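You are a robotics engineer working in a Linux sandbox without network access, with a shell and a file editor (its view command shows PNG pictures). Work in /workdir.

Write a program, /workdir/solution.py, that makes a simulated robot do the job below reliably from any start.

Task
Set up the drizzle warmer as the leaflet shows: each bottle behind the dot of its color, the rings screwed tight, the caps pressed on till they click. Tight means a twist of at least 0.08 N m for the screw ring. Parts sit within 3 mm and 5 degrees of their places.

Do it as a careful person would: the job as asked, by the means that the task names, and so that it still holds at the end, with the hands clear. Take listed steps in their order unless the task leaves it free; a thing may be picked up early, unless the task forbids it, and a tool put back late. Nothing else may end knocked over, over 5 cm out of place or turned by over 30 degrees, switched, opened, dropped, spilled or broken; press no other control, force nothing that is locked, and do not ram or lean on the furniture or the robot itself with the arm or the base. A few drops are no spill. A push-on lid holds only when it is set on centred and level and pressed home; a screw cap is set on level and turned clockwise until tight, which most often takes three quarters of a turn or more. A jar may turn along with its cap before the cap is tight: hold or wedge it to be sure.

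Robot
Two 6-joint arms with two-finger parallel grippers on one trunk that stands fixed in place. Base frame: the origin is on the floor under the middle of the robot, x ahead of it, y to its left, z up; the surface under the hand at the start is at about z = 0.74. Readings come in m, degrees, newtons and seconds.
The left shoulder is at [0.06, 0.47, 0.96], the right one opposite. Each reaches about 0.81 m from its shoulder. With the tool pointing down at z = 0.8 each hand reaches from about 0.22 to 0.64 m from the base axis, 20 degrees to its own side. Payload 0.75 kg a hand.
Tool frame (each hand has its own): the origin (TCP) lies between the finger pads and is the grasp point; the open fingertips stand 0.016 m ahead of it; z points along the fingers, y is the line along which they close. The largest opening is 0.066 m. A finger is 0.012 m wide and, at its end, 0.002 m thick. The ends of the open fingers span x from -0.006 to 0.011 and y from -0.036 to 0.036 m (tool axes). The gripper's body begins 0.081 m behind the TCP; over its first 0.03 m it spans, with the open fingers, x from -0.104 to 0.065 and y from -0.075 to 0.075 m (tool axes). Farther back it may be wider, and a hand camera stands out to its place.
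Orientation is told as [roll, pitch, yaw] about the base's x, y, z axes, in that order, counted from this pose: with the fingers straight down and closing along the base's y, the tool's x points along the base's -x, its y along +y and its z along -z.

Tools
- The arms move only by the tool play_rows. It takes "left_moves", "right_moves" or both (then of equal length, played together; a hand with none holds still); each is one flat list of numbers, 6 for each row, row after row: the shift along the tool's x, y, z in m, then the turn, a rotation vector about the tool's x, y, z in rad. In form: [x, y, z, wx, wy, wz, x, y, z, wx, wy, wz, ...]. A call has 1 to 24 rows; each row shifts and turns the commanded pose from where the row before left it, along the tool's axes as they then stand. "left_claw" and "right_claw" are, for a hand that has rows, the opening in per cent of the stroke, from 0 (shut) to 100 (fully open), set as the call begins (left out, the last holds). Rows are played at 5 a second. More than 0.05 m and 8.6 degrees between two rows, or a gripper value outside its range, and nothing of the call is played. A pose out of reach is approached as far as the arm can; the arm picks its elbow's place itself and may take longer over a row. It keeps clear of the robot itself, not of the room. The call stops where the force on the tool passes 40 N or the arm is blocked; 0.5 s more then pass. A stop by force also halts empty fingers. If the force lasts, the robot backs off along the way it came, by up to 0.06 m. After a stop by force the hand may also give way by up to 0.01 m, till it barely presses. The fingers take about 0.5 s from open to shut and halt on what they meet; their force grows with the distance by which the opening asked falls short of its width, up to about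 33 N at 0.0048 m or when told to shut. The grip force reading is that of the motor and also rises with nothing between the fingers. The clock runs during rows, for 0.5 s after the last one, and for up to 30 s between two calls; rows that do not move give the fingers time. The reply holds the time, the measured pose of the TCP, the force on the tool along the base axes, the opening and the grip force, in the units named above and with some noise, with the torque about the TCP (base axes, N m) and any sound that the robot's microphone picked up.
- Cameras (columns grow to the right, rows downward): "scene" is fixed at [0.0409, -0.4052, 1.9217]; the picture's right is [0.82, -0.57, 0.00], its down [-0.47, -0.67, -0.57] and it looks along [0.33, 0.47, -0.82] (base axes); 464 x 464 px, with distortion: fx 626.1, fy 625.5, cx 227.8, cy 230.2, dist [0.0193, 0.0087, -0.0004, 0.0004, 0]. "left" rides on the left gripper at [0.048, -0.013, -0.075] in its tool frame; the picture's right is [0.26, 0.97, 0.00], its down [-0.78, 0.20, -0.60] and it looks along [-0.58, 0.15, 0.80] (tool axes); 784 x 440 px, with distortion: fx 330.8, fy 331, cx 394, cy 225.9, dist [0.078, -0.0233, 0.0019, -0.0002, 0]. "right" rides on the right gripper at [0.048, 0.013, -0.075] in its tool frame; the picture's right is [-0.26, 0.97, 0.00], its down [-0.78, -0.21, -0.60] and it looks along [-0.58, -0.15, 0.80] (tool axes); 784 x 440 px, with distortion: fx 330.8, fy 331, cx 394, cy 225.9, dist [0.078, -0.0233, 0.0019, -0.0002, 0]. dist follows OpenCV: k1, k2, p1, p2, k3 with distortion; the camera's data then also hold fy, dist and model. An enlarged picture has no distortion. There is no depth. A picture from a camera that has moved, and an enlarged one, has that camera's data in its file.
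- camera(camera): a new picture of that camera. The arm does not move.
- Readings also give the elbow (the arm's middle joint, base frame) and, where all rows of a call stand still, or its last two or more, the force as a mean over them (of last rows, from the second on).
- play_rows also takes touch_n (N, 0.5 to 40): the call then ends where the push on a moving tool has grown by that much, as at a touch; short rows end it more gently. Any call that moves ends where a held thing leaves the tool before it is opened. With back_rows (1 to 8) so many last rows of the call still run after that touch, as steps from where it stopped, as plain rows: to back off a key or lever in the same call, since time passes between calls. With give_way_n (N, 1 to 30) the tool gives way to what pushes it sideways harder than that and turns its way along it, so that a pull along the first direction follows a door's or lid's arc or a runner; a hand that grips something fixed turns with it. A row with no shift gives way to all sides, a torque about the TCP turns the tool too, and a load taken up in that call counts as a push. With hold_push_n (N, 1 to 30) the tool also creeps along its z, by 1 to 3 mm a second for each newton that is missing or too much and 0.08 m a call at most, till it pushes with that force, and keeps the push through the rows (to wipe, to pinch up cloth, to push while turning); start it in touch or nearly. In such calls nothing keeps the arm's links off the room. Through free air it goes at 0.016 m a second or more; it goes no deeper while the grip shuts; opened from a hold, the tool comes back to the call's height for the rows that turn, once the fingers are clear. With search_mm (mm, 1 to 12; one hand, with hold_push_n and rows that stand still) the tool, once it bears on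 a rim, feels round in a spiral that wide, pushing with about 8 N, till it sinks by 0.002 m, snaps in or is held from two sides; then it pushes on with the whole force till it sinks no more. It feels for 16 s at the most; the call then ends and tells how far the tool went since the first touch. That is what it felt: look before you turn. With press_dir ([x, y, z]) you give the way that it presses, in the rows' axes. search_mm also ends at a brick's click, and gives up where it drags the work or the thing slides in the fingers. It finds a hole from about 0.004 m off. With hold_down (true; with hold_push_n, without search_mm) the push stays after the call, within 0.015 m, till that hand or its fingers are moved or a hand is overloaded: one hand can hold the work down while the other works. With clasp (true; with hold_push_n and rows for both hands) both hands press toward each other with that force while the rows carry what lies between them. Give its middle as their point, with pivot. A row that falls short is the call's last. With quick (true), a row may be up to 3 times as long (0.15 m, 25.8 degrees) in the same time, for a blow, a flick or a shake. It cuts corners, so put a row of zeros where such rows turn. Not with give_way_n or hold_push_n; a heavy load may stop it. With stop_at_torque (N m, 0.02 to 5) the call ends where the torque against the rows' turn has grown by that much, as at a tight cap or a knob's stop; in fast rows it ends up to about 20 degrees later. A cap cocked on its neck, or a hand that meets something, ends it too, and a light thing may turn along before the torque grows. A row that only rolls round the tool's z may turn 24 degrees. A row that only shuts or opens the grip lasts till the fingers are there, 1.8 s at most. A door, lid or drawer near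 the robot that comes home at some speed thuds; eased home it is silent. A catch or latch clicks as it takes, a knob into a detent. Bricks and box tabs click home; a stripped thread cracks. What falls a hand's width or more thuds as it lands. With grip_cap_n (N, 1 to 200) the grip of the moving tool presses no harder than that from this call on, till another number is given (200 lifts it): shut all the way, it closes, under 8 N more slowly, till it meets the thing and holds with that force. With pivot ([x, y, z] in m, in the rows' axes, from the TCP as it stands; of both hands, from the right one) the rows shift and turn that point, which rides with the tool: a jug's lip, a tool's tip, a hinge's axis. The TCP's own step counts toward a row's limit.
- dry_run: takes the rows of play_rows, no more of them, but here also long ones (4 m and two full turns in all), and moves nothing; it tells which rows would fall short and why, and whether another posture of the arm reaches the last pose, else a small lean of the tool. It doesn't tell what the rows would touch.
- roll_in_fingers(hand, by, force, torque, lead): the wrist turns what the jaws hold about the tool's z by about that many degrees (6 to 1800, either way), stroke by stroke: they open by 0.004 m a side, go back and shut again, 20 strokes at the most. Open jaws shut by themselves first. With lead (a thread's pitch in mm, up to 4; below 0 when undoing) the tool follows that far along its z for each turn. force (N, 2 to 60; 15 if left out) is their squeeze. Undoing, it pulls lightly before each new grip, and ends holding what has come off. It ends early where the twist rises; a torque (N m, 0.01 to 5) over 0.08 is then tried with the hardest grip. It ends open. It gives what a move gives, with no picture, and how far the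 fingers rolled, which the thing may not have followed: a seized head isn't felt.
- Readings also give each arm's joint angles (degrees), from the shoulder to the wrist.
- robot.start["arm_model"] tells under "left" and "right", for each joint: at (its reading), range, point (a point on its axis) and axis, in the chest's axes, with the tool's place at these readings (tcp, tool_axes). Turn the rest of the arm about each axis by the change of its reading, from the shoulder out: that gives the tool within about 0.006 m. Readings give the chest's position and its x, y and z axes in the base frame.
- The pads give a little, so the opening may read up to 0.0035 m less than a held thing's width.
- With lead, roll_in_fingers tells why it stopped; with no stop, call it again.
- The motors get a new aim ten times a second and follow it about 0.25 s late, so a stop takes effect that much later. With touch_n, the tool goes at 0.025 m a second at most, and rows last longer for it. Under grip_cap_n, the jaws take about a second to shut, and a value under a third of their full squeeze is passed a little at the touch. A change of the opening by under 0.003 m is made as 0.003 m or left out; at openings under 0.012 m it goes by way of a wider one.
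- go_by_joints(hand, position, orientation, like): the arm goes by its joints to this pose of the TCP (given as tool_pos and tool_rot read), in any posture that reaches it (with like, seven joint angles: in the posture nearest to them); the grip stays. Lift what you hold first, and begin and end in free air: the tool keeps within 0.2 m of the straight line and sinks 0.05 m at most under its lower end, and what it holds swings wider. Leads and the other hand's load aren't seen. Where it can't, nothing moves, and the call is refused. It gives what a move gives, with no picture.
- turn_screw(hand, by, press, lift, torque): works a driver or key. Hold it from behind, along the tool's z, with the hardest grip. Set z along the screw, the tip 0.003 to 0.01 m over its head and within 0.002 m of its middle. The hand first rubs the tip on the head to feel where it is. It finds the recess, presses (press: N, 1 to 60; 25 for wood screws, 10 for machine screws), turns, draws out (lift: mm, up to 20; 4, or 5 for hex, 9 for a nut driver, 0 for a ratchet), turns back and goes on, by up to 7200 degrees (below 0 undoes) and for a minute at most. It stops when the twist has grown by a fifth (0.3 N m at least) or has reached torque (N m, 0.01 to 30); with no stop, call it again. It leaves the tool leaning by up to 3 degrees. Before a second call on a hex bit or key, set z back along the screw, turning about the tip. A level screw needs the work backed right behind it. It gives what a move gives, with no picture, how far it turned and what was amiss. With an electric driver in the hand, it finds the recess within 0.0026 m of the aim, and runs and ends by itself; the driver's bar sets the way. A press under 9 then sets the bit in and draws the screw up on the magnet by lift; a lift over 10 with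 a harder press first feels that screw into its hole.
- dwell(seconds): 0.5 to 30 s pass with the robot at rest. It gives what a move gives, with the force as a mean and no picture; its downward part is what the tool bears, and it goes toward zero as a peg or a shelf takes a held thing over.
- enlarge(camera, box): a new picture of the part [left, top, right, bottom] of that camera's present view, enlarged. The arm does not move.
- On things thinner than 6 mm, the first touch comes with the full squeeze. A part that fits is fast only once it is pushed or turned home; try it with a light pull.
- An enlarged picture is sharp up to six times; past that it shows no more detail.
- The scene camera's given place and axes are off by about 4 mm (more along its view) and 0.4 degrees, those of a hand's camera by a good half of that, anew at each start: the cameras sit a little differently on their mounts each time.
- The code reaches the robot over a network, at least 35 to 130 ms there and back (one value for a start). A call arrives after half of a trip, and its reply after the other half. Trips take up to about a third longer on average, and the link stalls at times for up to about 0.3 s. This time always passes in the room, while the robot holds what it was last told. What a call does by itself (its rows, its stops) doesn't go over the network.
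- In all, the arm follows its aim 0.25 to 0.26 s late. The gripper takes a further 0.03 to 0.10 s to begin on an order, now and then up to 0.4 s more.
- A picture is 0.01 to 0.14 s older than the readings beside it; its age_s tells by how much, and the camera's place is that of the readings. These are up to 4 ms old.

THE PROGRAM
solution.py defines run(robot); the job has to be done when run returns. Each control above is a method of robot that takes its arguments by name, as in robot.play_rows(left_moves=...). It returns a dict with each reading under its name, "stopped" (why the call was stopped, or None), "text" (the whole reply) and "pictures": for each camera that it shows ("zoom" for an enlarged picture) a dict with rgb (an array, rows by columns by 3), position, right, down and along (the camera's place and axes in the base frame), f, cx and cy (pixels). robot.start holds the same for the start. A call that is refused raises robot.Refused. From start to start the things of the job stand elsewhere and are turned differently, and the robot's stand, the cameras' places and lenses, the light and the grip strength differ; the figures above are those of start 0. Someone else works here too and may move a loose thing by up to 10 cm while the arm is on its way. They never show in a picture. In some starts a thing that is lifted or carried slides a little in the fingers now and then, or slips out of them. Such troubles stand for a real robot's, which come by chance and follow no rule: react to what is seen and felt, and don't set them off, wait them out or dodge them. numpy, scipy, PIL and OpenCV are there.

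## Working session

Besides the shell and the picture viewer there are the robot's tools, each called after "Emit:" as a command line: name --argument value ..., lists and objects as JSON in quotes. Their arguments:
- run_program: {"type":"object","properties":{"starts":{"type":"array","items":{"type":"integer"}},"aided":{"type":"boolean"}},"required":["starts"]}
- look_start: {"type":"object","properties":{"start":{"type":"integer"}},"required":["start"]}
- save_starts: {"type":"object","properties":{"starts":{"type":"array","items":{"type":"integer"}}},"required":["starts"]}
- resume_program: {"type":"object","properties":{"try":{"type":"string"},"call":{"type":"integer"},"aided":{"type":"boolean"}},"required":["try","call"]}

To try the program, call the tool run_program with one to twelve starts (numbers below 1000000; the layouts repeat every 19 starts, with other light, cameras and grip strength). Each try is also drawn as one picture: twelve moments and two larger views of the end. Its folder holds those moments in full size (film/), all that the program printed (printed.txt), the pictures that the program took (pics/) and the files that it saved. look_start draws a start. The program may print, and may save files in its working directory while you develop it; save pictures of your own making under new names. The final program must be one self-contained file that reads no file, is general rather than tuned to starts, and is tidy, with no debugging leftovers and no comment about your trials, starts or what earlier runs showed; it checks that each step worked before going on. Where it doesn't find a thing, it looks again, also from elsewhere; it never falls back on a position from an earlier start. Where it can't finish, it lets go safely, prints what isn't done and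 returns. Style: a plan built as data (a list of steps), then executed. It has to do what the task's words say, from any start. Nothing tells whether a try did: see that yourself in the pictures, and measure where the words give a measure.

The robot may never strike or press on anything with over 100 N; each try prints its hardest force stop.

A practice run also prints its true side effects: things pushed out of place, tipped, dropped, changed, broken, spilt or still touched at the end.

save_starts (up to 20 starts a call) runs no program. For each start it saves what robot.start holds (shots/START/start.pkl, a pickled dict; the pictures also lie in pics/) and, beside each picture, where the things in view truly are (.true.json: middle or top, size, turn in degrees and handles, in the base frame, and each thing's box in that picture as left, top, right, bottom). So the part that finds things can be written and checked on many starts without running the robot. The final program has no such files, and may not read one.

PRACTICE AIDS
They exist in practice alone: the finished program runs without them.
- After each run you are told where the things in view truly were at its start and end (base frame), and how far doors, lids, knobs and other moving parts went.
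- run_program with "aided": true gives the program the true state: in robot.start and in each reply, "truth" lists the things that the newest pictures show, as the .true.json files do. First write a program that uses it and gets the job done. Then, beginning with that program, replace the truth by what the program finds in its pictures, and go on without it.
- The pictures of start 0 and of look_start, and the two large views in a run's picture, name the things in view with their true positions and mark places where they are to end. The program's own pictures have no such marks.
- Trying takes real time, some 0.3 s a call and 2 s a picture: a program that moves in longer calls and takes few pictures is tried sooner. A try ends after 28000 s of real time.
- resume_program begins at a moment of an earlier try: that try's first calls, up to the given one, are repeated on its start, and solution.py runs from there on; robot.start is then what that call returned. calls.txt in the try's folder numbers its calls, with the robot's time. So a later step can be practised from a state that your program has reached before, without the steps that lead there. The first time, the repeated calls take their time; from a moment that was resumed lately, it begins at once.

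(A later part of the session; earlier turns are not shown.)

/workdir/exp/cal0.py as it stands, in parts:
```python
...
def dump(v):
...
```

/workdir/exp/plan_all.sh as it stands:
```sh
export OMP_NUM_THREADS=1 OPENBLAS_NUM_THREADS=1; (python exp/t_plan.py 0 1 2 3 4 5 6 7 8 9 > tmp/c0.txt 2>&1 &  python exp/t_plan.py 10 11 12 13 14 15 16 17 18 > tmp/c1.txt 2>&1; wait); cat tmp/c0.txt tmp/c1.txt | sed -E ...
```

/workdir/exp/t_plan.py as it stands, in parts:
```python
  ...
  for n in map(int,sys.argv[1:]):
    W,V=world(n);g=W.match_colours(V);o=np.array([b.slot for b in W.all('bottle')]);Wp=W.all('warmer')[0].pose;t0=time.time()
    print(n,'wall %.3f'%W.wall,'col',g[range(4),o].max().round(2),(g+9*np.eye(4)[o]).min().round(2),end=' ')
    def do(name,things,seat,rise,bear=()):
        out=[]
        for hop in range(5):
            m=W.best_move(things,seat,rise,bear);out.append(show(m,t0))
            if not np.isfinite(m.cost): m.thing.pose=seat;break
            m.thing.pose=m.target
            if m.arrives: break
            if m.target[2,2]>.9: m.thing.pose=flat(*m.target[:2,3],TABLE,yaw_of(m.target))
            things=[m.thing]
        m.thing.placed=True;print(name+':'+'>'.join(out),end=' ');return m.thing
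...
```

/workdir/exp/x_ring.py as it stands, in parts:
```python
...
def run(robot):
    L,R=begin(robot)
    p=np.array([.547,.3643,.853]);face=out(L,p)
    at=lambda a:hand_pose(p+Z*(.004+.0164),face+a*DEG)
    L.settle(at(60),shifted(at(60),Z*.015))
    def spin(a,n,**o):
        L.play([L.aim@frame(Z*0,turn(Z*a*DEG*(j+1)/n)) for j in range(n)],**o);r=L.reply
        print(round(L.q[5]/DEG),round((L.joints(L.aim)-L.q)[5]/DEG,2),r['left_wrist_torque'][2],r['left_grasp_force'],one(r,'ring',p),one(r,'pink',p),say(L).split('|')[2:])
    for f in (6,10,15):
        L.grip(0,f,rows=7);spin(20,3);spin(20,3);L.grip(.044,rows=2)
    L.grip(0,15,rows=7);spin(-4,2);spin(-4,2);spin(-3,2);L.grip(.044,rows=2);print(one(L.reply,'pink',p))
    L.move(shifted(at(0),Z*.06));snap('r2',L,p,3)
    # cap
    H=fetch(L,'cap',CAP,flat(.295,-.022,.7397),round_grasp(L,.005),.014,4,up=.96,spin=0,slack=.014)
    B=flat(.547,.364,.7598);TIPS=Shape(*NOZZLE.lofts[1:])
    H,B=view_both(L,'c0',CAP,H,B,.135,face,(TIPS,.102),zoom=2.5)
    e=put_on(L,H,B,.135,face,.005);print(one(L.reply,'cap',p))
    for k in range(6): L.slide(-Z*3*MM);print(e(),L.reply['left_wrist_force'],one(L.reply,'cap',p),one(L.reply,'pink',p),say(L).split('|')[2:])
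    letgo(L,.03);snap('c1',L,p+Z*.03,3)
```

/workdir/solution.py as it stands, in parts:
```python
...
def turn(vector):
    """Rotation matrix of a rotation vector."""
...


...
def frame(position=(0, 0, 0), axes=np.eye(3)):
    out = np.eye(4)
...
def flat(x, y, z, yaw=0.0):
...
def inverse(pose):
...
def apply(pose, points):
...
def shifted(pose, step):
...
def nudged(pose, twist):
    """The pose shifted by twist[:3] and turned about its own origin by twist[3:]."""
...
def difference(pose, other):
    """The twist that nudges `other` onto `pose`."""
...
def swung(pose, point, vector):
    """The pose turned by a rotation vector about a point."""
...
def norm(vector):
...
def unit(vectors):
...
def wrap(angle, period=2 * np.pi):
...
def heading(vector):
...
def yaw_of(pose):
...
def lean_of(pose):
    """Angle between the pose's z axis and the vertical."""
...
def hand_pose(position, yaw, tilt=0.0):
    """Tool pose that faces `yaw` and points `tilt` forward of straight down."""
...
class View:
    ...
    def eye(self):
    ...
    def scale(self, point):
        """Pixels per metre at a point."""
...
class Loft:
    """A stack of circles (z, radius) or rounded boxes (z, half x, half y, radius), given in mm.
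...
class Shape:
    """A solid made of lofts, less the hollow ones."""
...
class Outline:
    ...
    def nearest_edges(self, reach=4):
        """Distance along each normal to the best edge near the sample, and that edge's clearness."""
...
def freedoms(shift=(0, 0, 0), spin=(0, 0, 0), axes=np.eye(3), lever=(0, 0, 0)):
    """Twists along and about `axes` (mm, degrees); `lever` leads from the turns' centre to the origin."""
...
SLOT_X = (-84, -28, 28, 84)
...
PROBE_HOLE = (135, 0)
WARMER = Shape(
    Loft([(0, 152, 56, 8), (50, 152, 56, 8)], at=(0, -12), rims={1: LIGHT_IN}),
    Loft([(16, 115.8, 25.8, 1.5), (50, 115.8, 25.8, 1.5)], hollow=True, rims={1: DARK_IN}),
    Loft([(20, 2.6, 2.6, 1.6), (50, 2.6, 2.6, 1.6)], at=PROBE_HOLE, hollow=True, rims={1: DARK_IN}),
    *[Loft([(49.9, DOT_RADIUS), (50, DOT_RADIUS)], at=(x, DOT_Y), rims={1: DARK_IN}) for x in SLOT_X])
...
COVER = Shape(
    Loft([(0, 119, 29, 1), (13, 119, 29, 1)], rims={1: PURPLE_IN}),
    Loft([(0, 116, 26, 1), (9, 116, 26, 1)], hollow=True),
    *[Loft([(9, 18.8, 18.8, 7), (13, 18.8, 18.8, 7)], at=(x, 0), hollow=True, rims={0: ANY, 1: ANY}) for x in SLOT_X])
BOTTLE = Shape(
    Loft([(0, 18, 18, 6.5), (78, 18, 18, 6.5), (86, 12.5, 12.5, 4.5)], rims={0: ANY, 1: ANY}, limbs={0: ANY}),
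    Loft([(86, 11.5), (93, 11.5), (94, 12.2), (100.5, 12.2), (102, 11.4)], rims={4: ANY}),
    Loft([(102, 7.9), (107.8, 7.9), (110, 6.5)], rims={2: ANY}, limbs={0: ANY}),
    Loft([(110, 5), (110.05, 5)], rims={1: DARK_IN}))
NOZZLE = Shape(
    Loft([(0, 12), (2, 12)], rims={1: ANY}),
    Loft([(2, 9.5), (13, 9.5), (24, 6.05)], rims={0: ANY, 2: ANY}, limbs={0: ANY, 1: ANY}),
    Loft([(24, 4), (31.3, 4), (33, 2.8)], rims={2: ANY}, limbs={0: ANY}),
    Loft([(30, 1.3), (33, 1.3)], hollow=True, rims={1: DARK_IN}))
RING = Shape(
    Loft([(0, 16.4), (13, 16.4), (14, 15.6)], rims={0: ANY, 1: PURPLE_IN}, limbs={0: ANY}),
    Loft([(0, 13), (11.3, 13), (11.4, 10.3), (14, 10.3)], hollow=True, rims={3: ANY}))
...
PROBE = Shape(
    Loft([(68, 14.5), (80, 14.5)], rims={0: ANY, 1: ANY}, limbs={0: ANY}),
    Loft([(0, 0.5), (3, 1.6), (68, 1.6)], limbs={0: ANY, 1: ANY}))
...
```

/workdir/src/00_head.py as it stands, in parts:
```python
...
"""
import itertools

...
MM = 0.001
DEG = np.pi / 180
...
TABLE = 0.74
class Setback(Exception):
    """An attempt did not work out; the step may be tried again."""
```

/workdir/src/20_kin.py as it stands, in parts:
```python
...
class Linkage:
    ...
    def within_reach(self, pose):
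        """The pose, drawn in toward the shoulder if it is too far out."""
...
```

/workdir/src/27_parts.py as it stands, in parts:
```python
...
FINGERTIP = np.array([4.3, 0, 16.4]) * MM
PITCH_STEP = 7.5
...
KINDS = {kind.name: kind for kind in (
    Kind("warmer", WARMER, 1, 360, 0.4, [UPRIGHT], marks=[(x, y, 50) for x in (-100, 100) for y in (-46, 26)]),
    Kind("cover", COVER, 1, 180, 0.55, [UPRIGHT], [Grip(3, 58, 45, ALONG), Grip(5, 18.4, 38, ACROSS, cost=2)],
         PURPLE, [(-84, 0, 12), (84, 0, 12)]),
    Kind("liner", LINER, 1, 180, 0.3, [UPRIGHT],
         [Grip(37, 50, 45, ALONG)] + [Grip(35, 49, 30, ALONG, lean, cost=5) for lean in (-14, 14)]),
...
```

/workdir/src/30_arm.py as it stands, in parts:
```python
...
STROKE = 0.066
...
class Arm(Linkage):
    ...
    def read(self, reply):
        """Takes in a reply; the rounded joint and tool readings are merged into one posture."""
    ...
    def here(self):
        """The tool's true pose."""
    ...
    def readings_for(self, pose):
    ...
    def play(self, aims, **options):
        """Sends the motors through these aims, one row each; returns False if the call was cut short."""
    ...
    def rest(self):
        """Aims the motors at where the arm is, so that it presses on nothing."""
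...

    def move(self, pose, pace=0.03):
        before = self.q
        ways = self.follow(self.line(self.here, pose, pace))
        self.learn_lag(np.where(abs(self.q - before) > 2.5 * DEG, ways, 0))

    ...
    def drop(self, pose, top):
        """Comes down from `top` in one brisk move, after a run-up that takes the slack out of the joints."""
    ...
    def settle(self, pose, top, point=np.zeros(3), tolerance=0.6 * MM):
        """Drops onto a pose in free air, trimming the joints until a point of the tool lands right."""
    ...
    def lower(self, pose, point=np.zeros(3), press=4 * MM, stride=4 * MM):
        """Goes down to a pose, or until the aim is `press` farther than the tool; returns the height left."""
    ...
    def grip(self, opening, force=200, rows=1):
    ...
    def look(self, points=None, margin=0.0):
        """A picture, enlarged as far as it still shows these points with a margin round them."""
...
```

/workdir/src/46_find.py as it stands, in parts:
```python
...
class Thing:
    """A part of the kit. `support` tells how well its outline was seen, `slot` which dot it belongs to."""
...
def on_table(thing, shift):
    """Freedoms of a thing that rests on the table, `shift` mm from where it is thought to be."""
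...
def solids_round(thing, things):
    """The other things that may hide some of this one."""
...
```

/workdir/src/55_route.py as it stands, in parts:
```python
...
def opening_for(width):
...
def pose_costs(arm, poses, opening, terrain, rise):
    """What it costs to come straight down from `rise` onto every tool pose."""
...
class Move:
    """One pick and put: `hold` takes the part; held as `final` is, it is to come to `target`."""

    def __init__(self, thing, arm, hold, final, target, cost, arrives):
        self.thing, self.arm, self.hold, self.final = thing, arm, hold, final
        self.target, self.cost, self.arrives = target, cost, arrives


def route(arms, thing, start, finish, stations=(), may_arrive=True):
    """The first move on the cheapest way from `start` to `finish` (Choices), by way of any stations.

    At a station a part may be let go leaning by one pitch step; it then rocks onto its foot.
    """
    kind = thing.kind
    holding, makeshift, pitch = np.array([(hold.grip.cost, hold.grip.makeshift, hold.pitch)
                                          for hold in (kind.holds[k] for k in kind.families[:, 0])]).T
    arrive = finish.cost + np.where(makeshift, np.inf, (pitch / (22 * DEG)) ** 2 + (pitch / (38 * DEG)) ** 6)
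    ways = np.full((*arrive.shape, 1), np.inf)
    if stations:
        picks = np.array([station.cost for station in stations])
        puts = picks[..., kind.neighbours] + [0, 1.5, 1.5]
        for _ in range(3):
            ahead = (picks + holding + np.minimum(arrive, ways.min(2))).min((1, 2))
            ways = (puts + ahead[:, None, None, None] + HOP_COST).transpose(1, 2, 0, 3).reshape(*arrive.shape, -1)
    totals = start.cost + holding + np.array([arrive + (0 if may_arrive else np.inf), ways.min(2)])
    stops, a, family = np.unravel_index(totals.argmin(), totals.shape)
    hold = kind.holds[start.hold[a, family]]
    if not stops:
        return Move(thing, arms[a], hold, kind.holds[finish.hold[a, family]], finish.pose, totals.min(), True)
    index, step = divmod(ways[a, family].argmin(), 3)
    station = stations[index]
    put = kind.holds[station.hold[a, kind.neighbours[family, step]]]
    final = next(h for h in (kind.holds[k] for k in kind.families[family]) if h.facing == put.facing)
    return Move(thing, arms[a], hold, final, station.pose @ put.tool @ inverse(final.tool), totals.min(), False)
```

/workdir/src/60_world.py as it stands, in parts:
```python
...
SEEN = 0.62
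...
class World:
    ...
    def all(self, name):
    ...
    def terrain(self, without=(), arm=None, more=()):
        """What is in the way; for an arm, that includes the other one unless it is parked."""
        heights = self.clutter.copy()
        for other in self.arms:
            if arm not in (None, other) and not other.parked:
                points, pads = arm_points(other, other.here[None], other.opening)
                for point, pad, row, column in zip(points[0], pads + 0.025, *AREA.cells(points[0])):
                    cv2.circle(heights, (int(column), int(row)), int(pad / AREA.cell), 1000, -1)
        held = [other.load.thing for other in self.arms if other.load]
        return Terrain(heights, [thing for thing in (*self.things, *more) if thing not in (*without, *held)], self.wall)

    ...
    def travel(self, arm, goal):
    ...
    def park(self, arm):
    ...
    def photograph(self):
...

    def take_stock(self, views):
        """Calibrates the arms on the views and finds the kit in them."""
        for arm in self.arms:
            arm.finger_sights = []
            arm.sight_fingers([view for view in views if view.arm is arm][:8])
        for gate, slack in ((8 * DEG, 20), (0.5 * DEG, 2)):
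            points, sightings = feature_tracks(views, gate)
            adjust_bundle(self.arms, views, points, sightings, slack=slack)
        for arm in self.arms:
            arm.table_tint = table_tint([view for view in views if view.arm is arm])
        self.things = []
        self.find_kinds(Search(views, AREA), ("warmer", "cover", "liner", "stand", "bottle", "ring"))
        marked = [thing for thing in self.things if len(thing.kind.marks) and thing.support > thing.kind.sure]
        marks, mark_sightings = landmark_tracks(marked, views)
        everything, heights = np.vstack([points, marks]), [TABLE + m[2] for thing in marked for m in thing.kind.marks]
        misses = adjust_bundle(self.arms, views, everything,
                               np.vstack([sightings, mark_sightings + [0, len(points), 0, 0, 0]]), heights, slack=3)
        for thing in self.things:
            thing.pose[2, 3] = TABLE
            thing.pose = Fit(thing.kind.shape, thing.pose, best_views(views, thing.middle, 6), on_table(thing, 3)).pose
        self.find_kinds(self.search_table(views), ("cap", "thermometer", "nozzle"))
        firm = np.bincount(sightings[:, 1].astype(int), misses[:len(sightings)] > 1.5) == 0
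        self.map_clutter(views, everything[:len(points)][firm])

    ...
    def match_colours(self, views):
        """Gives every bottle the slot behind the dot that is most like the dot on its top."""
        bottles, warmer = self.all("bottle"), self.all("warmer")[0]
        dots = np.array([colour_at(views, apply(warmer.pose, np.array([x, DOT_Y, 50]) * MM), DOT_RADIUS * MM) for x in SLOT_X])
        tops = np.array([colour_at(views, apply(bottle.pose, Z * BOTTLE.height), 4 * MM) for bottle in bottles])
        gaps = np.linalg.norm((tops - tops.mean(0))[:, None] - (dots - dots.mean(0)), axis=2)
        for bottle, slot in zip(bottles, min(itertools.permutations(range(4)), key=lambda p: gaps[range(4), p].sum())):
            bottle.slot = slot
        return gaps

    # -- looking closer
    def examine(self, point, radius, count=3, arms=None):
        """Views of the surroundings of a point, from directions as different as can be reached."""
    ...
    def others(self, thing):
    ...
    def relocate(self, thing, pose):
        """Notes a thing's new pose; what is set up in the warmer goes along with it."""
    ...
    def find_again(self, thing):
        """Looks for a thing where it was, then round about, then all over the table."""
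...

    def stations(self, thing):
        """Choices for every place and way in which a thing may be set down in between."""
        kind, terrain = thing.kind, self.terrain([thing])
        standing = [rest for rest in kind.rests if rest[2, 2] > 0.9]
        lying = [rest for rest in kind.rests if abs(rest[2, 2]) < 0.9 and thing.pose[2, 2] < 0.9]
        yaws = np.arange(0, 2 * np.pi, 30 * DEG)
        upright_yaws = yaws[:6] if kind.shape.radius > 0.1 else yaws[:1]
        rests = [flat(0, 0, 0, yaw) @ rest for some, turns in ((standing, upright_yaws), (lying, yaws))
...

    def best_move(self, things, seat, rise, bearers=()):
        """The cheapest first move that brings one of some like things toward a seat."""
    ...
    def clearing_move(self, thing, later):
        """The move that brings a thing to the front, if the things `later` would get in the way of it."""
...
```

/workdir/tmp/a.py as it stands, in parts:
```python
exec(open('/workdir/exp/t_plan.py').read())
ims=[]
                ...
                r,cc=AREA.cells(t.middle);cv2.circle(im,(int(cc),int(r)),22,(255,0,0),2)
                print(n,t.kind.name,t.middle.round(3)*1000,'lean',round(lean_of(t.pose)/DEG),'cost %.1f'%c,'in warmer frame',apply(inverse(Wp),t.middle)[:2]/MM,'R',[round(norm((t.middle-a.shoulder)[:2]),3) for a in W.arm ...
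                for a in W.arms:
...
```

```bash
cd /workdir
python - <<'E'
p='/workdir/src/55_route.py';s=open(p).read()
s=s.replace('''    """One pick and put: `hold` takes the part; held as `final` is, it is to come to `target`."""

    def __init__(self, thing, arm, hold, final, target, cost, arrives):
        self.thing, self.arm, self.hold, self.final = thing, arm, hold, final
        self.target, self.cost, self.arrives = target, cost, arrives
''','''    """One pick and put: `hold` takes the part; held as `final` is, it is to come to `target`.

    `station` is the pose in which it then comes to rest, or None if the target is its seat.
    """

    def __init__(self, thing, arm, hold, final, target, cost, station=None):
        self.thing, self.arm, self.hold, self.final = thing, arm, hold, final
        self.target, self.cost, self.station = target, cost, station
''').replace("finish.pose, totals.min(), True)","finish.pose, totals.min())").replace("totals.min(), False)","totals.min(), station.pose)")
open(p,'w').write(s)
p='/workdir/exp/t_plan.py';s=open(p).read()
s=s.replace("if m.arrives: break","if m.station is None: break")
open(p,'w').write(s)
p='/workdir/src/60_world.py';s=open(p).read()
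s=s.replace("if thing not in (*without, *held)]","if not thing.lost and thing not in (*without, *held)]")
s=s.replace("        return gaps\n","")
open(p,'w').write(s)
p='/workdir/exp/t_plan.py';s=open(p).read()
s=s.replace("g=W.match_colours(V);o=np.array([b.slot for b in W.all('bottle')]);","W.match_colours(V);").replace("'col',g[range(4),o].max().round(2),(g+9*np.eye(4)[o]).min().round(2),","")
open(p,'w').write(s)
p='/workdir/src/30_arm.py';s=open(p).read()
s=s.replace('''    def move(self, pose, pace=0.03):''','''    def through(self, poses, pace=6 * MM, **options):
        """Goes through some poses at an even, slow pace."""
        path = []
        for last, pose in zip([self.here, *poses], poses):
            twist = difference(pose, last)
            rows = int(max(norm(twist[:3]) / pace, norm(twist[3:]) / (2.5 * DEG))) + 1
            path += [self.readings_for(nudged(last, twist * (k + 1) / rows)) for k in range(rows)]
        self.follow(path, **options)

    def lift(self, height):
        self.move(self.within_reach(shifted(self.here, Z * height)))

    def move(self, pose, pace=0.03):''')
open(p,'w').write(s)
E
cat > src/65_handling.py <<'E'
# ---------------------------------------------------------------------------------------------
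# Taking parts up and setting them down
# ---------------------------------------------------------------------------------------------

MOST_HOPS = 6


class Load:
    """A part between an arm's fingers; `hold` is its pose in the tool's frame."""

    def __init__(self, thing, hold, opening):
        self.thing, self.hold, self.opening = thing, hold, opening

    @property
    def points(self):
        surface = self.thing.kind.shape.surface
        return apply(self.hold, surface[::len(surface) // 150 + 1])

    def tool_for(self, pose):
        return pose @ inverse(self.hold)

    def follow(self, arm):
        self.thing.pose = arm.here @ self.hold
        if arm.opening < 0.3 * self.opening:
            arm.load, self.thing.lost = None, True
            raise Setback(f"the {self.thing.kind.name} slipped out of the fingers")


def clearing_height(thing, tool):
    """How far the tool has to rise for its fingertips to be well above a thing."""
    return max(thing.points[:, 2].max() + 10 * MM - apply(tool, FINGERTIP)[2], 18 * MM)


def take(world, move):
    """Goes to a part, looks whether it is still there, and picks it up."""
    arm, thing, hold, kind = move.arm, move.thing, move.hold, move.thing.kind
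    rise = clearing_height(thing, thing.pose @ hold.tool)
    arm.grip(opening_for(hold.grip.width))
    world.travel(arm, shifted(thing.pose @ hold.tool, Z * (rise + 18 * MM)))
    fit = Fit(kind.shape, thing.pose, [arm.look(thing.points, 8 * MM)], on_table(thing, 2.5),
              solids_round(thing, world.others(thing)))
    if fit.support < SEEN * kind.sure:
        thing.lost = True
        raise Setback(f"the {kind.name} is not where it was")
    thing.pose = fit.pose
    grasp = thing.pose @ hold.tool
    top = shifted(grasp, Z * rise)
    arm.settle(shifted(top, -Z * 6 * MM), shifted(top, Z * 8 * MM), FINGERTIP, 1.2 * MM)
    arm.drop(grasp, top)
    if arm.miss(grasp, FINGERTIP)[2] < -1.5 * MM:
        arm.lower(grasp, FINGERTIP)
    if norm(arm.miss(grasp, FINGERTIP)) > 3.5 * MM:
        thing.lost = True
        raise Setback(f"the fingers did not get down beside the {kind.name}")
    arm.grip(0, rows=4)
    if not -4.5 * MM < arm.opening - hold.grip.width < 2 * MM:
        thing.lost = True
        raise Setback(f"the fingers did not close on the {kind.name}")
    offset = arm.miss(grasp, FINGERTIP) @ arm.here[:3, :3] * [1, 0, 1]
    arm.load = Load(thing, shifted(inverse(move.final.tool), offset), arm.opening)
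    arm.lift(20 * MM)


def check_hold(arm, view=None):
    """Finds out how the part sits between the fingers; it may have slid."""
    load, shape = arm.load, arm.load.thing.kind.shape
    pose, view = load.thing.pose, view or arm.look(load.thing.points, 6 * MM)
    lever = pose[:3, 3] - apply(arm.here, FINGERTIP - 4 * MM * Z)
    spin = min(0.1 / shape.radius, 3)
    fits = []
    for slide in (1, 4):
        fits.append(Fit(shape, pose, [view], freedoms((slide, 0.3, slide), (0.3 * spin, slide * spin, 0.3 * spin),
                                                     arm.here[:3, :3], lever)))
        if fits[0].support > load.thing.kind.sure:
            break
    fit = fits[-1] if fits[-1].support > fits[0].support + 0.05 else fits[0]
    if fit.support < SEEN * load.thing.kind.sure:
        raise Setback(f"the {load.thing.kind.name} cannot be made out between the fingers")
    load.hold, load.thing.pose = inverse(arm.here) @ fit.pose, fit.pose


def let_go(arm):
    thing, opening = arm.load.thing, arm.load.opening
    arm.rest()
    arm.load = None
    arm.grip(opening_for(opening + 2 * MM), rows=2)
    arm.lift(clearing_height(thing, arm.here) + 18 * MM)


def set_down(world, arm, target, station):
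    """Puts the held part on the table."""
    load = arm.load
    world.travel(arm, shifted(load.tool_for(target), Z * 25 * MM))
    try:
        check_hold(arm)
    except Setback:
        target = shifted(target, Z * 2 * MM)
    else:
        target = shifted(target, Z * (TABLE - apply(target, load.thing.kind.shape.surface)[:, 2].min()))
    goal = load.tool_for(target)
    top = shifted(goal, Z * 16 * MM)
    arm.settle(shifted(goal, Z * 4 * MM), top, FINGERTIP, 1.5 * MM)
    arm.drop(shifted(goal, -Z * MM), top)
    let_go(arm)
    load.thing.pose = station


def bring(world, things, seat, rise, bearers=()):
    """Gets one of some like parts into a hand that can put it on a seat; returns that arm."""
    for _ in range(MOST_HOPS):
        for thing in things:
            if thing.lost:
                world.find_again(thing)
        move = world.best_move(things, seat, rise, bearers)
        if not np.isfinite(move.cost):
            raise Setback(f"no way is open to bring a {move.thing.kind.name} to its place")
        take(world, move)
        if move.station is None:
            return move.arm
        set_down(world, move.arm, move.target, move.station)
        things = [move.thing]
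    raise Setback(f"the {things[0].kind.name} does not come to lie as it should")


def free_hands(world):
    """After a setback: sets down whatever is held and draws both hands back."""
    for arm in world.arms:
        if not arm.load and not arm.parked:
            arm.rest()
            arm.grip(opening_for(arm.opening), rows=2)
            arm.lift(40 * MM)
    for arm in world.arms:
        if arm.load:
            arm.lift(50 * MM)
            thing, hold = arm.load.thing, arm.load.hold
            family = np.argmax(np.einsum("nij,ji->n", thing.kind.tools[:, :3, :3], hold[:3, :3])
                               - abs(thing.kind.widths - arm.opening) / MM)
            _, (row,), _ = None, np.nonzero((thing.kind.families == family).any(1)), None
            side = world.arms.index(arm)
            station = min(world.stations(thing, lying=True), key=lambda s: s.cost[side, row] + lean_of(s.pose))
            final = thing.kind.holds[station.hold[side, row]]
            arm.load.hold = hold @ flat(0, 0, 0, thing.kind.holds[family].facing - final.facing)
            set_down(world, arm, station.pose, station.pose)


E
python - <<'E'
p='/workdir/src/65_handling.py';s=open(p).read()
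a=s.index("            family = np.argmax");b=s.index("            set_down(world, arm, station.pose")
s=s[:a]+'''            likest = np.argmax(np.einsum("nij,ji->n", thing.kind.tools[:, :3, :3], hold[:3, :3])
                               - abs(thing.kind.widths - arm.opening) / (10 * MM))
            choice = world.arms.index(arm), (thing.kind.families == likest).any(1).argmax()
            station = min(world.stations(thing, True), key=lambda s: s.cost[choice] + lean_of(s.pose))
            final = thing.kind.holds[station.hold[choice]]
            arm.load.hold = hold @ flat(0, 0, 0, thing.kind.holds[likest].facing - final.facing)
'''+s[b:]
open(p,'w').write(s)
p='/workdir/src/60_world.py';s=open(p).read()
s=s.replace("def stations(self, thing):","def stations(self, thing, any_way=False):").replace("and thing.pose[2, 2] < 0.9]","and (any_way or thing.pose[2, 2] < 0.9)]")
open(p,'w').write(s)
E
cat > src/70_job.py <<'E'
# ---------------------------------------------------------------------------------------------
# The steps of the job
# ---------------------------------------------------------------------------------------------

# Heights of the parts' feet: on the warmer, above the table; on a bottle, above the bottle's foot.
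WARMER_TOP, LINER_SEAT, COVER_SEAT, BOTTLE_SEAT, PROBE_SEAT = np.array([50, 16, 53.5, 20, 20]) * MM
NOZZLE_SEAT, RING_START, RING_SEAT, CAP_SEAT = np.array([102, 98.8, 93, 126.7]) * MM
LINER_TOP, NECK_TOP, NOZZLE_TOP = LINER_SEAT + 46 * MM, BOTTLE.height, NOZZLE_SEAT + NOZZLE.height
NECK, SPOUT = Shape(*BOTTLE.lofts[1:]), Shape(*NOZZLE.lofts[1:])
MOUTH = Shape(Loft([(20, 8), (50, 8)], at=PROBE_HOLE), WARMER.lofts[2])
TRIES = 5
# Where to aim, in mm along and across the hand, when an insertion has missed.
FEELING_ROUND = np.array([(0, 0), (0, 0), (1.2, 0), (-1.2, 0), (0, 1.2)]) * MM
RING_GRIP, TIGHT = 15, 0.11


def raised(pose, height):
    return pose @ frame(Z * height)


def hover(world, arm, pose):
    """Holds the part above a pose, so that the camera sees past it to what lies there."""
    tool = arm.load.tool_for(pose)
    step = -tool[:3, :3] @ [18 * MM, 0, 30 * MM]
    world.travel(arm, shifted(tool, np.r_[step[:2], max(step[2], 28 * MM)]))


def tip_in(arm, rim, half, tilts, way, push, deep, end):
    """Brings a boxy part into (way 1) or over (way -1) a rim: one corner first, then the rest.

    `rim` is the part's pose with its foot level with the rim; the other arguments are in mm and degrees.
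    """
    load, sides = arm.load, np.sign((arm.shoulder - rim[:3, 3]) @ rim[:3, :2])
    corner = np.r_[sides * half, 0] * MM
    pitch, roll = rim[:3, 1] * sides[0] * tilts[0] * DEG, -rim[:3, 0] * sides[1] * tilts[1] * DEG

    def tool(spin, toward_corner, height):
        step = np.r_[sides * way * toward_corner, height] * MM
        return load.tool_for(shifted(swung(rim, apply(rim, corner), spin), rim[:3, :3] @ step))

    top = tool(pitch + roll, -3, 16)
    arm.settle(tool(pitch + roll, -3, 3), top, apply(load.hold, corner), MM)
    arm.drop(tool(pitch + roll, -3, -deep), top)
    arm.through([tool(spin, np.array(push), -deep) for spin in (pitch + roll, roll, np.zeros(3))])
    arm.through([tool(np.zeros(3), 0, -end)], 4 * MM)


def set_on(arm, pose, deep, attempt):
    """Lowers a round part onto a pose and `deep` beyond it."""
    forward = -unit(arm.here[:3, 0] * [1, 1, 0])
    goal = shifted(arm.load.tool_for(pose), FEELING_ROUND[attempt] @ [forward, np.cross(Z, forward)])
    top = shifted(goal, Z * 14 * MM)
    arm.settle(shifted(goal, Z * 3 * MM), top, arm.load.hold[:3, 3])
    arm.drop(shifted(goal, -Z * deep), top)


def short_of(arm, seat):
    """How far the held part is above its seat."""
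    return arm.load.thing.pose[2, 3] - seat[2, 3]


class Job:
    def __init__(self, robot):
        self.world = World(robot)
        self.stacks = [{} for _ in SLOT_X]

    def one(self, name):
        thing = self.world.all(name)[0]
        if thing.lost:
            self.world.find_again(thing)
        return thing

    def loose(self, name):
        return [thing for thing in self.world.all(name) if not thing.placed]

    def solids(self, but=()):
        """What may hide some of the warmer and its contents."""
        held = [arm.load.thing for arm in self.world.arms if arm.load]
        return [thing.solid for thing in self.world.things
                if (thing.placed or thing in held) and thing.kind.name != "liner" and thing not in but]

    def finish(self, arm, seat, slot=None):
        """Lets go of a part that has reached its seat."""
        thing = arm.load.thing
        let_go(arm)
        thing.pose, thing.placed = seat, True
        if slot is not None:
            self.stacks[slot][thing.kind.name] = thing
        return thing

    # -- looking

    def survey(self):
        world = self.world
        views = world.photograph()
        world.take_stock(views)
        for kind in KINDS.values():
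            world.things += [Thing(kind, flat(0.4, 0.2, TABLE), 0) for _ in range(kind.count - len(world.all(kind.name)))]
        world.things = [thing for thing in world.things if len(thing.kind.holds) or thing.kind.name == "warmer"
                        or thing.support > thing.kind.sure]
        for thing in sorted(world.things, key=lambda thing: -thing.support):
            if thing.support < thing.kind.sure:
                world.find_again(thing)
        world.match_colours(views)

    def sight_warmer(self, views):
        warmer = self.one("warmer")
        fit = Fit(WARMER, warmer.pose, views, on_table(warmer, 1.5), self.solids())
        if fit.support < SEEN * warmer.kind.sure:
            warmer.lost = True
            raise Setback("the warmer is not where it was")
        self.world.relocate(warmer, fit.pose)
        return fit.pose

    def sight_cover(self, views):
        cover = self.one("cover")
        fit = Fit(COVER, cover.pose, views, freedoms((1.5, 1.5, 0.3), (0, 0, 0.5)), self.solids([cover]))
        if fit.support < SEEN * cover.kind.sure:
            self.one("warmer").lost = True
            raise Setback("the cover is not where it was")
        cover.pose = fit.pose

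    def sight_top(self, slot, view):
        """Finds the top of a bottle, or of the nozzle on it, and returns the bottle's pose."""
        stack = self.stacks[slot]
        own = stack.get("nozzle", stack["bottle"])
        shape = SPOUT if "ring" in stack else NOZZLE if "nozzle" in stack else NECK
        fit = Fit(shape, own.pose, [view], freedoms((1.5, 1.5, 0.2)), self.solids([own, stack["bottle"]]))
        if fit.support < SEEN * own.kind.sure:
            self.one("warmer").lost = True
            raise Setback(f"the top of bottle {slot + 1} is not where it was")
        step = (fit.pose - own.pose)[:3, 3] * [1, 1, 0]
        for thing in stack.values():
            thing.pose = shifted(thing.pose, step)
        return stack["bottle"].pose

    def aim_at_top(self, arm, slot, level):
        """Looks at the held part and the bottle's top in one picture; returns the bottle's pose."""
        over = raised(self.stacks[slot]["bottle"].pose, level)
        hover(self.world, arm, over)
        view = arm.look(np.vstack([arm.load.thing.points, over[:3, 3] - Z * 15 * MM]), 16 * MM)
        check_hold(arm, view)
        return self.sight_top(slot, view)

    def height_of(self, arm, thing, slot):
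        """Looks how far a part on a bottle stands above where it is thought to be, and how it leans."""
        view = arm.look(thing.points, 14 * MM)
        fit = Fit(thing.kind.shape, thing.pose, [view], freedoms((0.7, 0.7, 3), (2, 2, 0)), self.solids([thing]))
        return fit.pose[2, 3] - thing.pose[2, 3], lean_of(fit.pose), fit.support

    # -- liner, cover and bottles

    def put_liner(self):
        world = self.world
        arm = bring(world, world.all("liner"), raised(self.one("warmer").pose, LINER_SEAT + 12 * MM), 0.04)
        for _ in range(TRIES):
            rim = raised(self.one("warmer").pose, WARMER_TOP)
            world.travel(arm, shifted(arm.load.tool_for(rim), Z * 0.03 + unit((arm.shoulder - rim[:3, 3]) * [1, 0, 0]) * 0.04))
            view = arm.look()
            check_hold(arm, view)
            warmer = self.sight_warmer([view])
            tip_in(arm, raised(warmer, WARMER_TOP), (115, 25), (2.5, 10), 1, (1.2, 2), 5, 12)
            seat = raised(warmer, LINER_SEAT)
            tips = apply(arm.load.tool_for(seat), [FINGERTIP + side * Y * STROKE / 2 for side in (1, -1)])
            early = max(TABLE + WARMER_TOP + 2 * MM - tips[:, 2].min(), 0)
            arm.lower(arm.load.tool_for(raised(seat, early or -2 * MM)), arm.load.hold[:3, 3], 6 * MM, 8 * MM)
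            if short_of(arm, seat) < early + 2.5 * MM:
                self.finish(arm, seat)
                return
            arm.lift(0.05)
        raise Setback("the liner does not go into the well")

    def put_cover(self):
        world = self.world
        arm = bring(world, world.all("cover"), raised(self.one("warmer").pose, COVER_SEAT), 0.03, world.all("liner"))
        for _ in range(TRIES):
            world.travel(arm, shifted(arm.load.tool_for(raised(self.one("warmer").pose, LINER_TOP)), Z * 0.04))
            view = arm.look()
            check_hold(arm, view)
            warmer = self.sight_warmer([view])
            tip_in(arm, raised(warmer, LINER_TOP), (116, 26), (2, 9), -1, (1.2, 2), 5, 7)
            seat = raised(warmer, COVER_SEAT)
            arm.lower(arm.load.tool_for(raised(seat, -4 * MM)), arm.load.hold[:3, 3], 6 * MM, 8 * MM)
            check_hold(arm)
            if short_of(arm, seat) < 2 * MM and lean_of(arm.load.thing.pose) < 1.5 * DEG:
                self.finish(arm, seat)
                return
            arm.lift(0.03)
        raise Setback("the cover does not go onto the liner")

    def bottle_seat(self, slot):
        return self.one("cover").pose @ flat(SLOT_X[slot] * MM, 0, BOTTLE_SEAT - COVER_SEAT)

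    def clear_parts(self):
        """Brings forward the small parts that could not be reached once the bottles stand in the warmer."""
        world = self.world
        later = [Thing(KINDS[name], raised(self.bottle_seat(slot), level)) for slot in range(len(SLOT_X))
                 for name, level in (("bottle", 0), ("ring", RING_SEAT), ("cap", CAP_SEAT))]
        for name in ("nozzle", "ring", "cap", "thermometer"):
            for thing in self.loose(name):
                if thing.lost:
                    world.find_again(thing)
                move = world.clearing_move(thing, later)
                if move and np.isfinite(move.cost):
                    take(world, move)
                    set_down(world, move.arm, move.target, move.station)

    def put_bottle(self, slot):
        world = self.world
        self.one("warmer")
        bottles = [bottle for bottle in world.all("bottle") if bottle.slot == slot]
        arm = bring(world, bottles, self.bottle_seat(slot), 0.06)
        depth = COVER_SEAT + COVER.height - BOTTLE_SEAT
        for _ in range(TRIES):
            hover(world, arm, raised(self.bottle_seat(slot), depth))
            check_hold(arm)
            self.sight_cover([arm.look()])
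            seat = self.bottle_seat(slot)
            tip_in(arm, raised(seat, depth), (18, 18), (7, 7), 1, (1.5, 1.5), 4, 12)
            arm.lower(arm.load.tool_for(raised(seat, -2 * MM)), arm.load.hold[:3, 3], 6 * MM, 10 * MM)
            if short_of(arm, seat) < 2.5 * MM:
                self.finish(arm, seat, slot)
                return
            arm.lift(0.03)
        raise Setback(f"bottle {slot + 1} does not go into its hole")

    # -- nozzles, rings and caps

    def bring_to_bottle(self, name, slot, level):
        self.one("warmer")
        stack = self.stacks[slot]
        return bring(self.world, self.loose(name), raised(stack["bottle"].pose, level), 0.045, list(stack.values()))

    def put_nozzle(self, slot):
        arm = self.bring_to_bottle("nozzle", slot, NOZZLE_SEAT)
        for attempt in range(TRIES):
            bottle = self.aim_at_top(arm, slot, NECK_TOP)
            seat = raised(bottle, NOZZLE_SEAT)
            set_on(arm, raised(bottle, NECK_TOP), 7 * MM, attempt)
            if short_of(arm, seat) < 4 * MM:
                arm.slide(-Z * 4 * MM)
            if short_of(arm, seat) < 2.5 * MM:
                nozzle = self.finish(arm, seat, slot)
                self.height_of(arm, nozzle, slot)
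                return
            arm.lift(0.02)
        raise Setback(f"no nozzle goes onto bottle {slot + 1}")

    def put_ring(self, slot):
        stack = self.stacks[slot]
        if "ring" not in stack:
            self.lay_ring(slot)
        self.screw_ring(slot)
        self.square_bottle(slot)

    def lay_ring(self, slot):
        arm = self.bring_to_bottle("ring", slot, RING_START)
        for attempt in range(TRIES):
            bottle = self.aim_at_top(arm, slot, NOZZLE_TOP)
            seat = raised(bottle, RING_START)
            set_on(arm, raised(bottle, NOZZLE_TOP), 28 * MM, attempt)
            arm.lower(arm.load.tool_for(raised(seat, -2 * MM)), arm.load.hold[:3, 3], 4 * MM, 3 * MM)
            if short_of(arm, seat) < 2.5 * MM:
                self.finish(arm, seat, slot)
                return
            arm.lift(0.045)
        raise Setback(f"no ring goes onto bottle {slot + 1}")

    def swing(self, slot):
        """Tool poses round a bottle's ring, in clockwise order, at the least pitch that leaves room to turn."""
        arm, stack = self.world.arms[0], self.stacks[slot]
        centre = apply(stack["bottle"].pose, Z * (RING_SEAT + 7 * MM))
        terrain = self.world.terrain(list(stack.values()))
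        yaws = heading(centre - arm.shoulder) - np.arange(-150, 151, 5) * DEG
        options = []
        for pitch in np.arange(0, 46, PITCH_STEP) * DEG:
            poses = np.array([hand_pose(centre, yaw, pitch) for yaw in yaws])
            poses = poses @ frame(-(FINGERTIP - 4 * MM * Z) if pitch else -(FINGERTIP - 5 * MM * Z) * Z)
            runs, _ = ndimage.label(pose_costs(arm, poses, opening_for(2 * RING.radius), terrain, 0.02) < 6 + 3 * pitch)
            if runs.any():
                longest = poses[runs == np.bincount(runs[runs > 0]).argmax()]
                options.append((min(len(longest), 24) - pitch / DEG / 3, longest))
        if not options:
            raise Setback(f"the hand cannot turn round bottle {slot + 1}")
        return max(options, key=lambda option: option[0])[1]

    def reach_ring(self, slot, share):
        """Brings the open fingers down round a ring, at some share of the swing; returns the swing from there."""
        arm = self.world.arms[0]
        arm.grip(opening_for(2 * RING.radius))
        poses = self.swing(slot)
        first = int(share * len(poses))
        self.world.travel(arm, shifted(poses[first], Z * 0.07))
        before = self.stacks[slot]["bottle"].pose
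        step = (self.sight_top(slot, arm.look(self.stacks[slot]["nozzle"].points, 14 * MM)) - before)[:3, 3]
        poses = [shifted(pose, step) for pose in poses[first:]]
        arm.settle(poses[0], shifted(poses[0], Z * 0.015), FINGERTIP, 0.8 * MM)
        return poses

    def turn_through(self, poses, **options):
        """Turns the hand round a ring; returns the twist that its last joint then holds."""
        arm = self.world.arms[0]
        if poses[0][2, 2] < -0.999:
            spins = [wrap(yaw_of(a) - yaw_of(b)) for a, b in zip([arm.aim, *poses], poses)]
            arm.play([arm.aim @ flat(0, 0, 0, spin) for spin in np.cumsum(spins)], **options)
        else:
            arm.follow([arm.readings_for(pose) for pose in poses], **options)
        return abs(np.array(arm.reply[f"{arm.side}_wrist_torque"]) @ arm.here[:3, 2])

    def screw_ring(self, slot):
        """Turns the ring stroke by stroke until it resists, and looks whether it has run down its thread."""
        arm, ring = self.world.arms[0], self.stacks[slot]["ring"]
        poses = self.reach_ring(slot, 0)
        self.turn_through(poses[1:4])
        idle, turned, tight = self.turn_through(poses[2::-1]), 0.0, False
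        while not tight and turned < 1800 * DEG:
            arm.grip(0, RING_GRIP, rows=6)
            if abs(arm.opening - 2 * RING.radius) > 4 * MM:
                raise Setback(f"the fingers did not close on the ring of bottle {slot + 1}")
            for part in np.array_split(np.array(poses[1:]), -(-len(poses) // 20)):
                before = yaw_of(arm.here)
                tight = self.turn_through(part, stop_at_torque=TIGHT + 0.02) > idle + TIGHT
                turned += wrap(before - yaw_of(arm.here))
                if tight or arm.reply["stopped"]:
                    break
            at = int(np.argmin([abs(wrap(yaw_of(pose) - yaw_of(arm.here))) for pose in poses]))
            if tight:
                self.turn_through([swung(arm.here, ring.middle, Z * 7 * DEG)])
            arm.rest()
            arm.grip(opening_for(2 * RING.radius), rows=2)
            if not tight:
                self.turn_through(poses[at::-1])
        arm.lift(0.065)
        ring.pose = raised(self.stacks[slot]["bottle"].pose, RING_SEAT)
        self.height_of(arm, ring, slot)
        if not tight:
            raise Setback(f"the ring of bottle {slot + 1} does not come tight")

    def square_bottle(self, slot):
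        pass

    def put_cap(self, slot):
        arm = self.bring_to_bottle("cap", slot, CAP_SEAT)
        for attempt in range(TRIES):
            bottle = self.aim_at_top(arm, slot, NOZZLE_TOP)
            seat = raised(bottle, CAP_SEAT)
            set_on(arm, raised(bottle, NOZZLE_TOP), 5 * MM, attempt)
            if short_of(arm, raised(bottle, NOZZLE_TOP)) < -2 * MM:
                self.press_cap(arm, arm.load.tool_for(seat))
                cap = self.finish(arm, seat, slot)
                self.height_of(arm, cap, slot)
                return
            arm.lift(0.02)
        raise Setback(f"no cap goes onto bottle {slot + 1}")

    def press_cap(self, arm, goal):
        """Presses straight down, harder and harder, until the cap clicks."""
        for _ in range(12):
            miss = difference(goal, arm.here)
            aim = nudged(arm.aim, np.r_[0.7 * miss[:2], -3 * MM, 0.5 * miss[3:]])
            if not arm.play([aim]) or "heard" in arm.reply["text"]:
                break
        return "heard" in arm.reply["text"]

    # -- thermometer

    def put_thermometer(self):
        world = self.world
        hole = flat(PROBE_HOLE[0] * MM, PROBE_HOLE[1] * MM, 0)
        arm = bring(world, world.all("thermometer"), raised(self.one("warmer").pose @ hole, PROBE_SEAT), 0.045)
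        helper, load = next(other for other in world.arms if other is not arm), arm.load
        for attempt in range(TRIES):
            mouth = raised(self.one("warmer").pose @ hole, WARMER_TOP)
            world.travel(arm, load.tool_for(raised(mouth, 14 * MM)))
            views = world.examine(mouth[:3, 3] + Z * 0.04, 0.06, 2, [helper])
            world.park(helper)
            lever = load.thing.pose[:3, 3] - apply(arm.here, FINGERTIP)
            fit = Fit(PROBE, load.thing.pose, views, freedoms((2, 1.5, 2), (1.5, 4, 1.5), arm.here[:3, :3], lever))
            if fit.support < SEEN * load.thing.kind.sure:
                raise Setback("the thermometer cannot be made out between the fingers")
            load.hold = inverse(arm.here) @ fit.pose
            warmer = Fit(MOUTH, self.sight_warmer(views), views, freedoms((1, 1, 0.2)), self.solids()).pose
            mouth, seat = raised(warmer @ hole, WARMER_TOP), raised(warmer @ hole, PROBE_SEAT)
            set_on(arm, mouth, 6 * MM, attempt)
            if short_of(arm, mouth) < -3.5 * MM:
                arm.lower(load.tool_for(raised(seat, -20 * MM)), load.hold[:3, 3], 5 * MM, 6 * MM)
                self.finish(arm, load.thing.pose)
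                return
            arm.lift(0.015)
        raise Setback("the thermometer does not go into its hole")


E
cat > src/90_run.py <<'E'
# ---------------------------------------------------------------------------------------------
# The plan, in the leaflet's order
# ---------------------------------------------------------------------------------------------

Step = collections.namedtuple("Step", "title action arguments", defaults=[()])
SLOTS = range(len(SLOT_X))
PLAN = [
    Step("look over the table", Job.survey),
    Step("liner into the well", Job.put_liner),
    Step("cover onto the liner", Job.put_cover),
    Step("hemmed-in parts to the front", Job.clear_parts),
    *[Step(f"bottle behind dot {slot + 1}", Job.put_bottle, (slot,)) for slot in SLOTS],
    *[Step(f"nozzle onto bottle {slot + 1}", Job.put_nozzle, (slot,)) for slot in SLOTS],
    *[Step(f"ring screwed tight on bottle {slot + 1}", Job.put_ring, (slot,)) for slot in SLOTS],
    *[Step(f"cap pressed onto bottle {slot + 1}", Job.put_cap, (slot,)) for slot in SLOTS],
    Step("thermometer into its hole", Job.put_thermometer),
]
ATTEMPTS = 6


def attempt(job, step):
    """Tries a step once; after a setback the hands are freed for whatever comes next."""
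    try:
        step.action(job, *step.arguments)
        return True
    except Setback as setback:
        print(f"{step.title}: {setback}")
    for _ in range(3):
        try:
            free_hands(job.world)
            break
        except Setback as setback:
            print(f"freeing the hands: {setback}")
    return False


def run(robot):
    """Works off the plan. Like steps may wait for each other, but the next sort waits for them all."""
    job, undone = Job(robot), list(PLAN)
    for _, steps in itertools.groupby(PLAN, key=lambda step: step.action):
        steps = list(steps)
        for step in steps * ATTEMPTS:
            if step in undone and attempt(job, step):
                undone.remove(step)
        if any(step in undone for step in steps):
            break
    for arm in job.world.arms:
        job.world.park(arm)
    print("Not done: " + "; ".join(step.title for step in undone) if undone else "The warmer is set up.")
E
sed -i 's/^import itertools/import collections\nimport itertools/' src/00_head.py
cat > exp/x_dbg.py <<'E'


# ======== development diagnostics (not part of the final program) ========
import pickle, time, traceback
np.set_printoptions(precision=1,suppress=True,linewidth=220,floatmode='fixed',sign=' ')
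class D: n=0;calls=0;truth={};job=None;pics=0;step='';heard=[];robot=None;clock=0
def _draw(fit,label):
    for o in fit.outlines[:2]:
        im=o.view.rgb.copy();gap,clear=o.nearest_edges(3);near=np.hypot(.7,.1*MM*o.view.scale(fit.pose[:3,3]))
        for s,g,c in zip(o.spots,gap,clear): cv2.circle(im,tuple((s*8).round().astype(int).tolist()),10,(0,255,0) if abs(g)<1.5*near and c>.4 else (255,0,0),-1,cv2.LINE_AA,3)
        cv2.putText(im,'%d %s %.2f'%(D.n,label,fit.support),(4,20),0,.7,(255,255,0),2)
        cv2.imwrite('f%03d_%s%s.jpg'%(D.n,label,'' if o is fit.outlines[0] else '_b'),im[...,::-1],[1,85])
_Fit=Fit
class Fit(_Fit):
    def __init__(self,shape,pose,views,freedom,others=(),coarse=True):
        import sys;who=sys._getframe(1).f_code.co_name;_Fit.__init__(self,shape,pose,views,freedom,others,coarse)
        if who in('find','landmark_tracks','take_stock','sight_fingers','<listcomp>'): return
        D.n+=1;name=[k for k,v in globals().items() if v is shape][0].lower();d=difference(self.pose,pose)
        print('    f%d %s %s sup %.2f sh %.2f d'%(D.n,who,name,self.support,self.share),d[:3]/MM,d[3:]/DEG);_draw(self,who+'_'+name)
        if self.support<.5 or D.keep: pickle.dump(dict(name=name,pose=pose,freedom=freedom,views=[{k:x for k,x in v.__dict__.items() if k not in('arm','cache')} for v in views],others=[([k for k,v in globals().items() if v is s][0],p) for s,p in others]),open('f%03d.pkl'%D.n,'wb'))
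D.keep=False
def _wrap(owner,name,after):
    f=owner[name] if isinstance(owner,dict) else getattr(owner,name)
    def g(*a,**k):
        r=f(*a,**k);after(r,*a,**k);return r
    owner.__setitem__(name,g) if isinstance(owner,dict) else setattr(owner,name,g)
def _force(a): return np.array(a.reply[a.side+'_wrist_force'])
def _read(r,a,reply):
    if reply is a.robot.start: return
    D.calls+=1;D.clock=reply['clock'];extra=[l for l in reply['text'].split('\n') if 'heard' in l]
    if reply['stopped'] or extra: print('    !',D.calls,a.side,reply['stopped'] or '',*extra)
    for t in reply.get('truth',[]):
        pass
_wrap(Arm,'read',_read)
_wrap(Arm,'settle',lambda r,a,pose,top,point=np.zeros(3),tolerance=.6*MM:norm(a.miss(pose,point))>tolerance and print('    settle left',a.miss(pose,point)/MM))
_wrap(Arm,'lower',lambda r,a,pose,point=np.zeros(3),*x,**k:print('    lower miss',a.miss(pose,point)/MM,'F',_force(a)))
_take=take
def take(w,m):
    print('  take',m.thing.kind.name,m.arm.side,m.thing.middle/MM,'lean %.0f pitch %.0f'%(lean_of(m.thing.pose)/DEG,m.hold.pitch/DEG),'*'*(m.hold.grip.cost>0),'cost %.1f'%m.cost,'->',m.station[:3,3]/MM if m.station is not None else 'seat','call',D.calls)
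    _take(w,m);print('    took %.1f'%(m.arm.opening/MM),'off',(m.arm.load.hold-inverse(m.final.tool))[:3,3]/MM)
_wrap(globals(),'set_on',lambda r,a,pose,deep,att:print('    set_on',(a.load.thing.pose-pose)[:3,3]/MM,'F',_force(a)))
_wrap(globals(),'tip_in',lambda r,a,rim,*x:print('    tip_in',difference(a.load.thing.pose,rim)[:3]/MM,difference(a.load.thing.pose,rim)[3:]/DEG,'F',_force(a)))
_wrap(Job,'turn_through',lambda r,j,poses,**k:print('    turn %d%s tq %.2f yaw %.0f'%(len(poses),'s'*len(k),r,yaw_of(j.world.arms[0].here)/DEG),j.world.arms[0].miss(poses[-1],FINGERTIP)/MM,_force(j.world.arms[0])))
_wrap(Job,'press_cap',lambda r,j,a,goal:print('    pressed',r,a.miss(goal,FINGERTIP)/MM,'over',(a.here-a.aim)[:3,3]/MM,_force(a)))
_wrap(World,'inspect',lambda r,w,t,p:print('  inspect',t.kind.name,p/MM,r,t.middle/MM,'lean %.0f'%(lean_of(t.pose)/DEG)))
_wrap(World,'take_stock',lambda r,w,v:print('  stock',' '.join('%s%d'%(t.kind.name[:3],t.support*100) for t in w.things),'wall %.3f'%w.wall))
_wrap(Search,'find',lambda r,s,k,*a:s.grid is not AREA and print('    find',k.name,[(round(t.support,2),round(lean_of(t.pose)/DEG)) for t in r]))
_attempt=attempt
def _save(job,name):
    names={id(t):i for i,t in enumerate(job.world.things)}
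    pickle.dump(dict(arms=[{k:v for k,v in a.__dict__.items() if k not in('robot','lens','reply','load')} for a in job.world.arms],things=[dict(t.__dict__,kind=t.kind.name) for t in job.world.things],
        world={k:getattr(job.world,k) for k in('wall','clutter','table')},stacks=[{k:names[id(t)] for k,t in s.items()} for s in job.stacks],n=D.n),open(name,'wb'))
def attempt(job,step):
    k=PLAN.index(step);print('== %d'%k,step.title,'call',D.robot.n,'t %.0f'%D.clock);_save(job,'state_%d.pkl'%D.robot.n)
    return _attempt(job,step)
class Counter:
    def __init__(s,r): s.r=r;s.n=0;s.start=r.start;s.Refused=r.Refused
    def __getattr__(s,k):
        f=getattr(s.r,k)
        def g(**a):
            s.n+=1
            try: r=f(**a)
            except s.Refused as e: print('    REFUSED',k,str(e)[:200]);raise
            return r
        return g
_run=run
def run(robot):
    D.robot=Counter(robot);t=time.time()
    try: _run(D.robot)
    except Exception: traceback.print_exc()
    print('calls',D.robot.n,'clock',D.clock,'real %.0f'%(time.time()-t))
E
./build.sh exp/x_dbg.py && wc -l solution.py
```

```text
2477 solution.py
```

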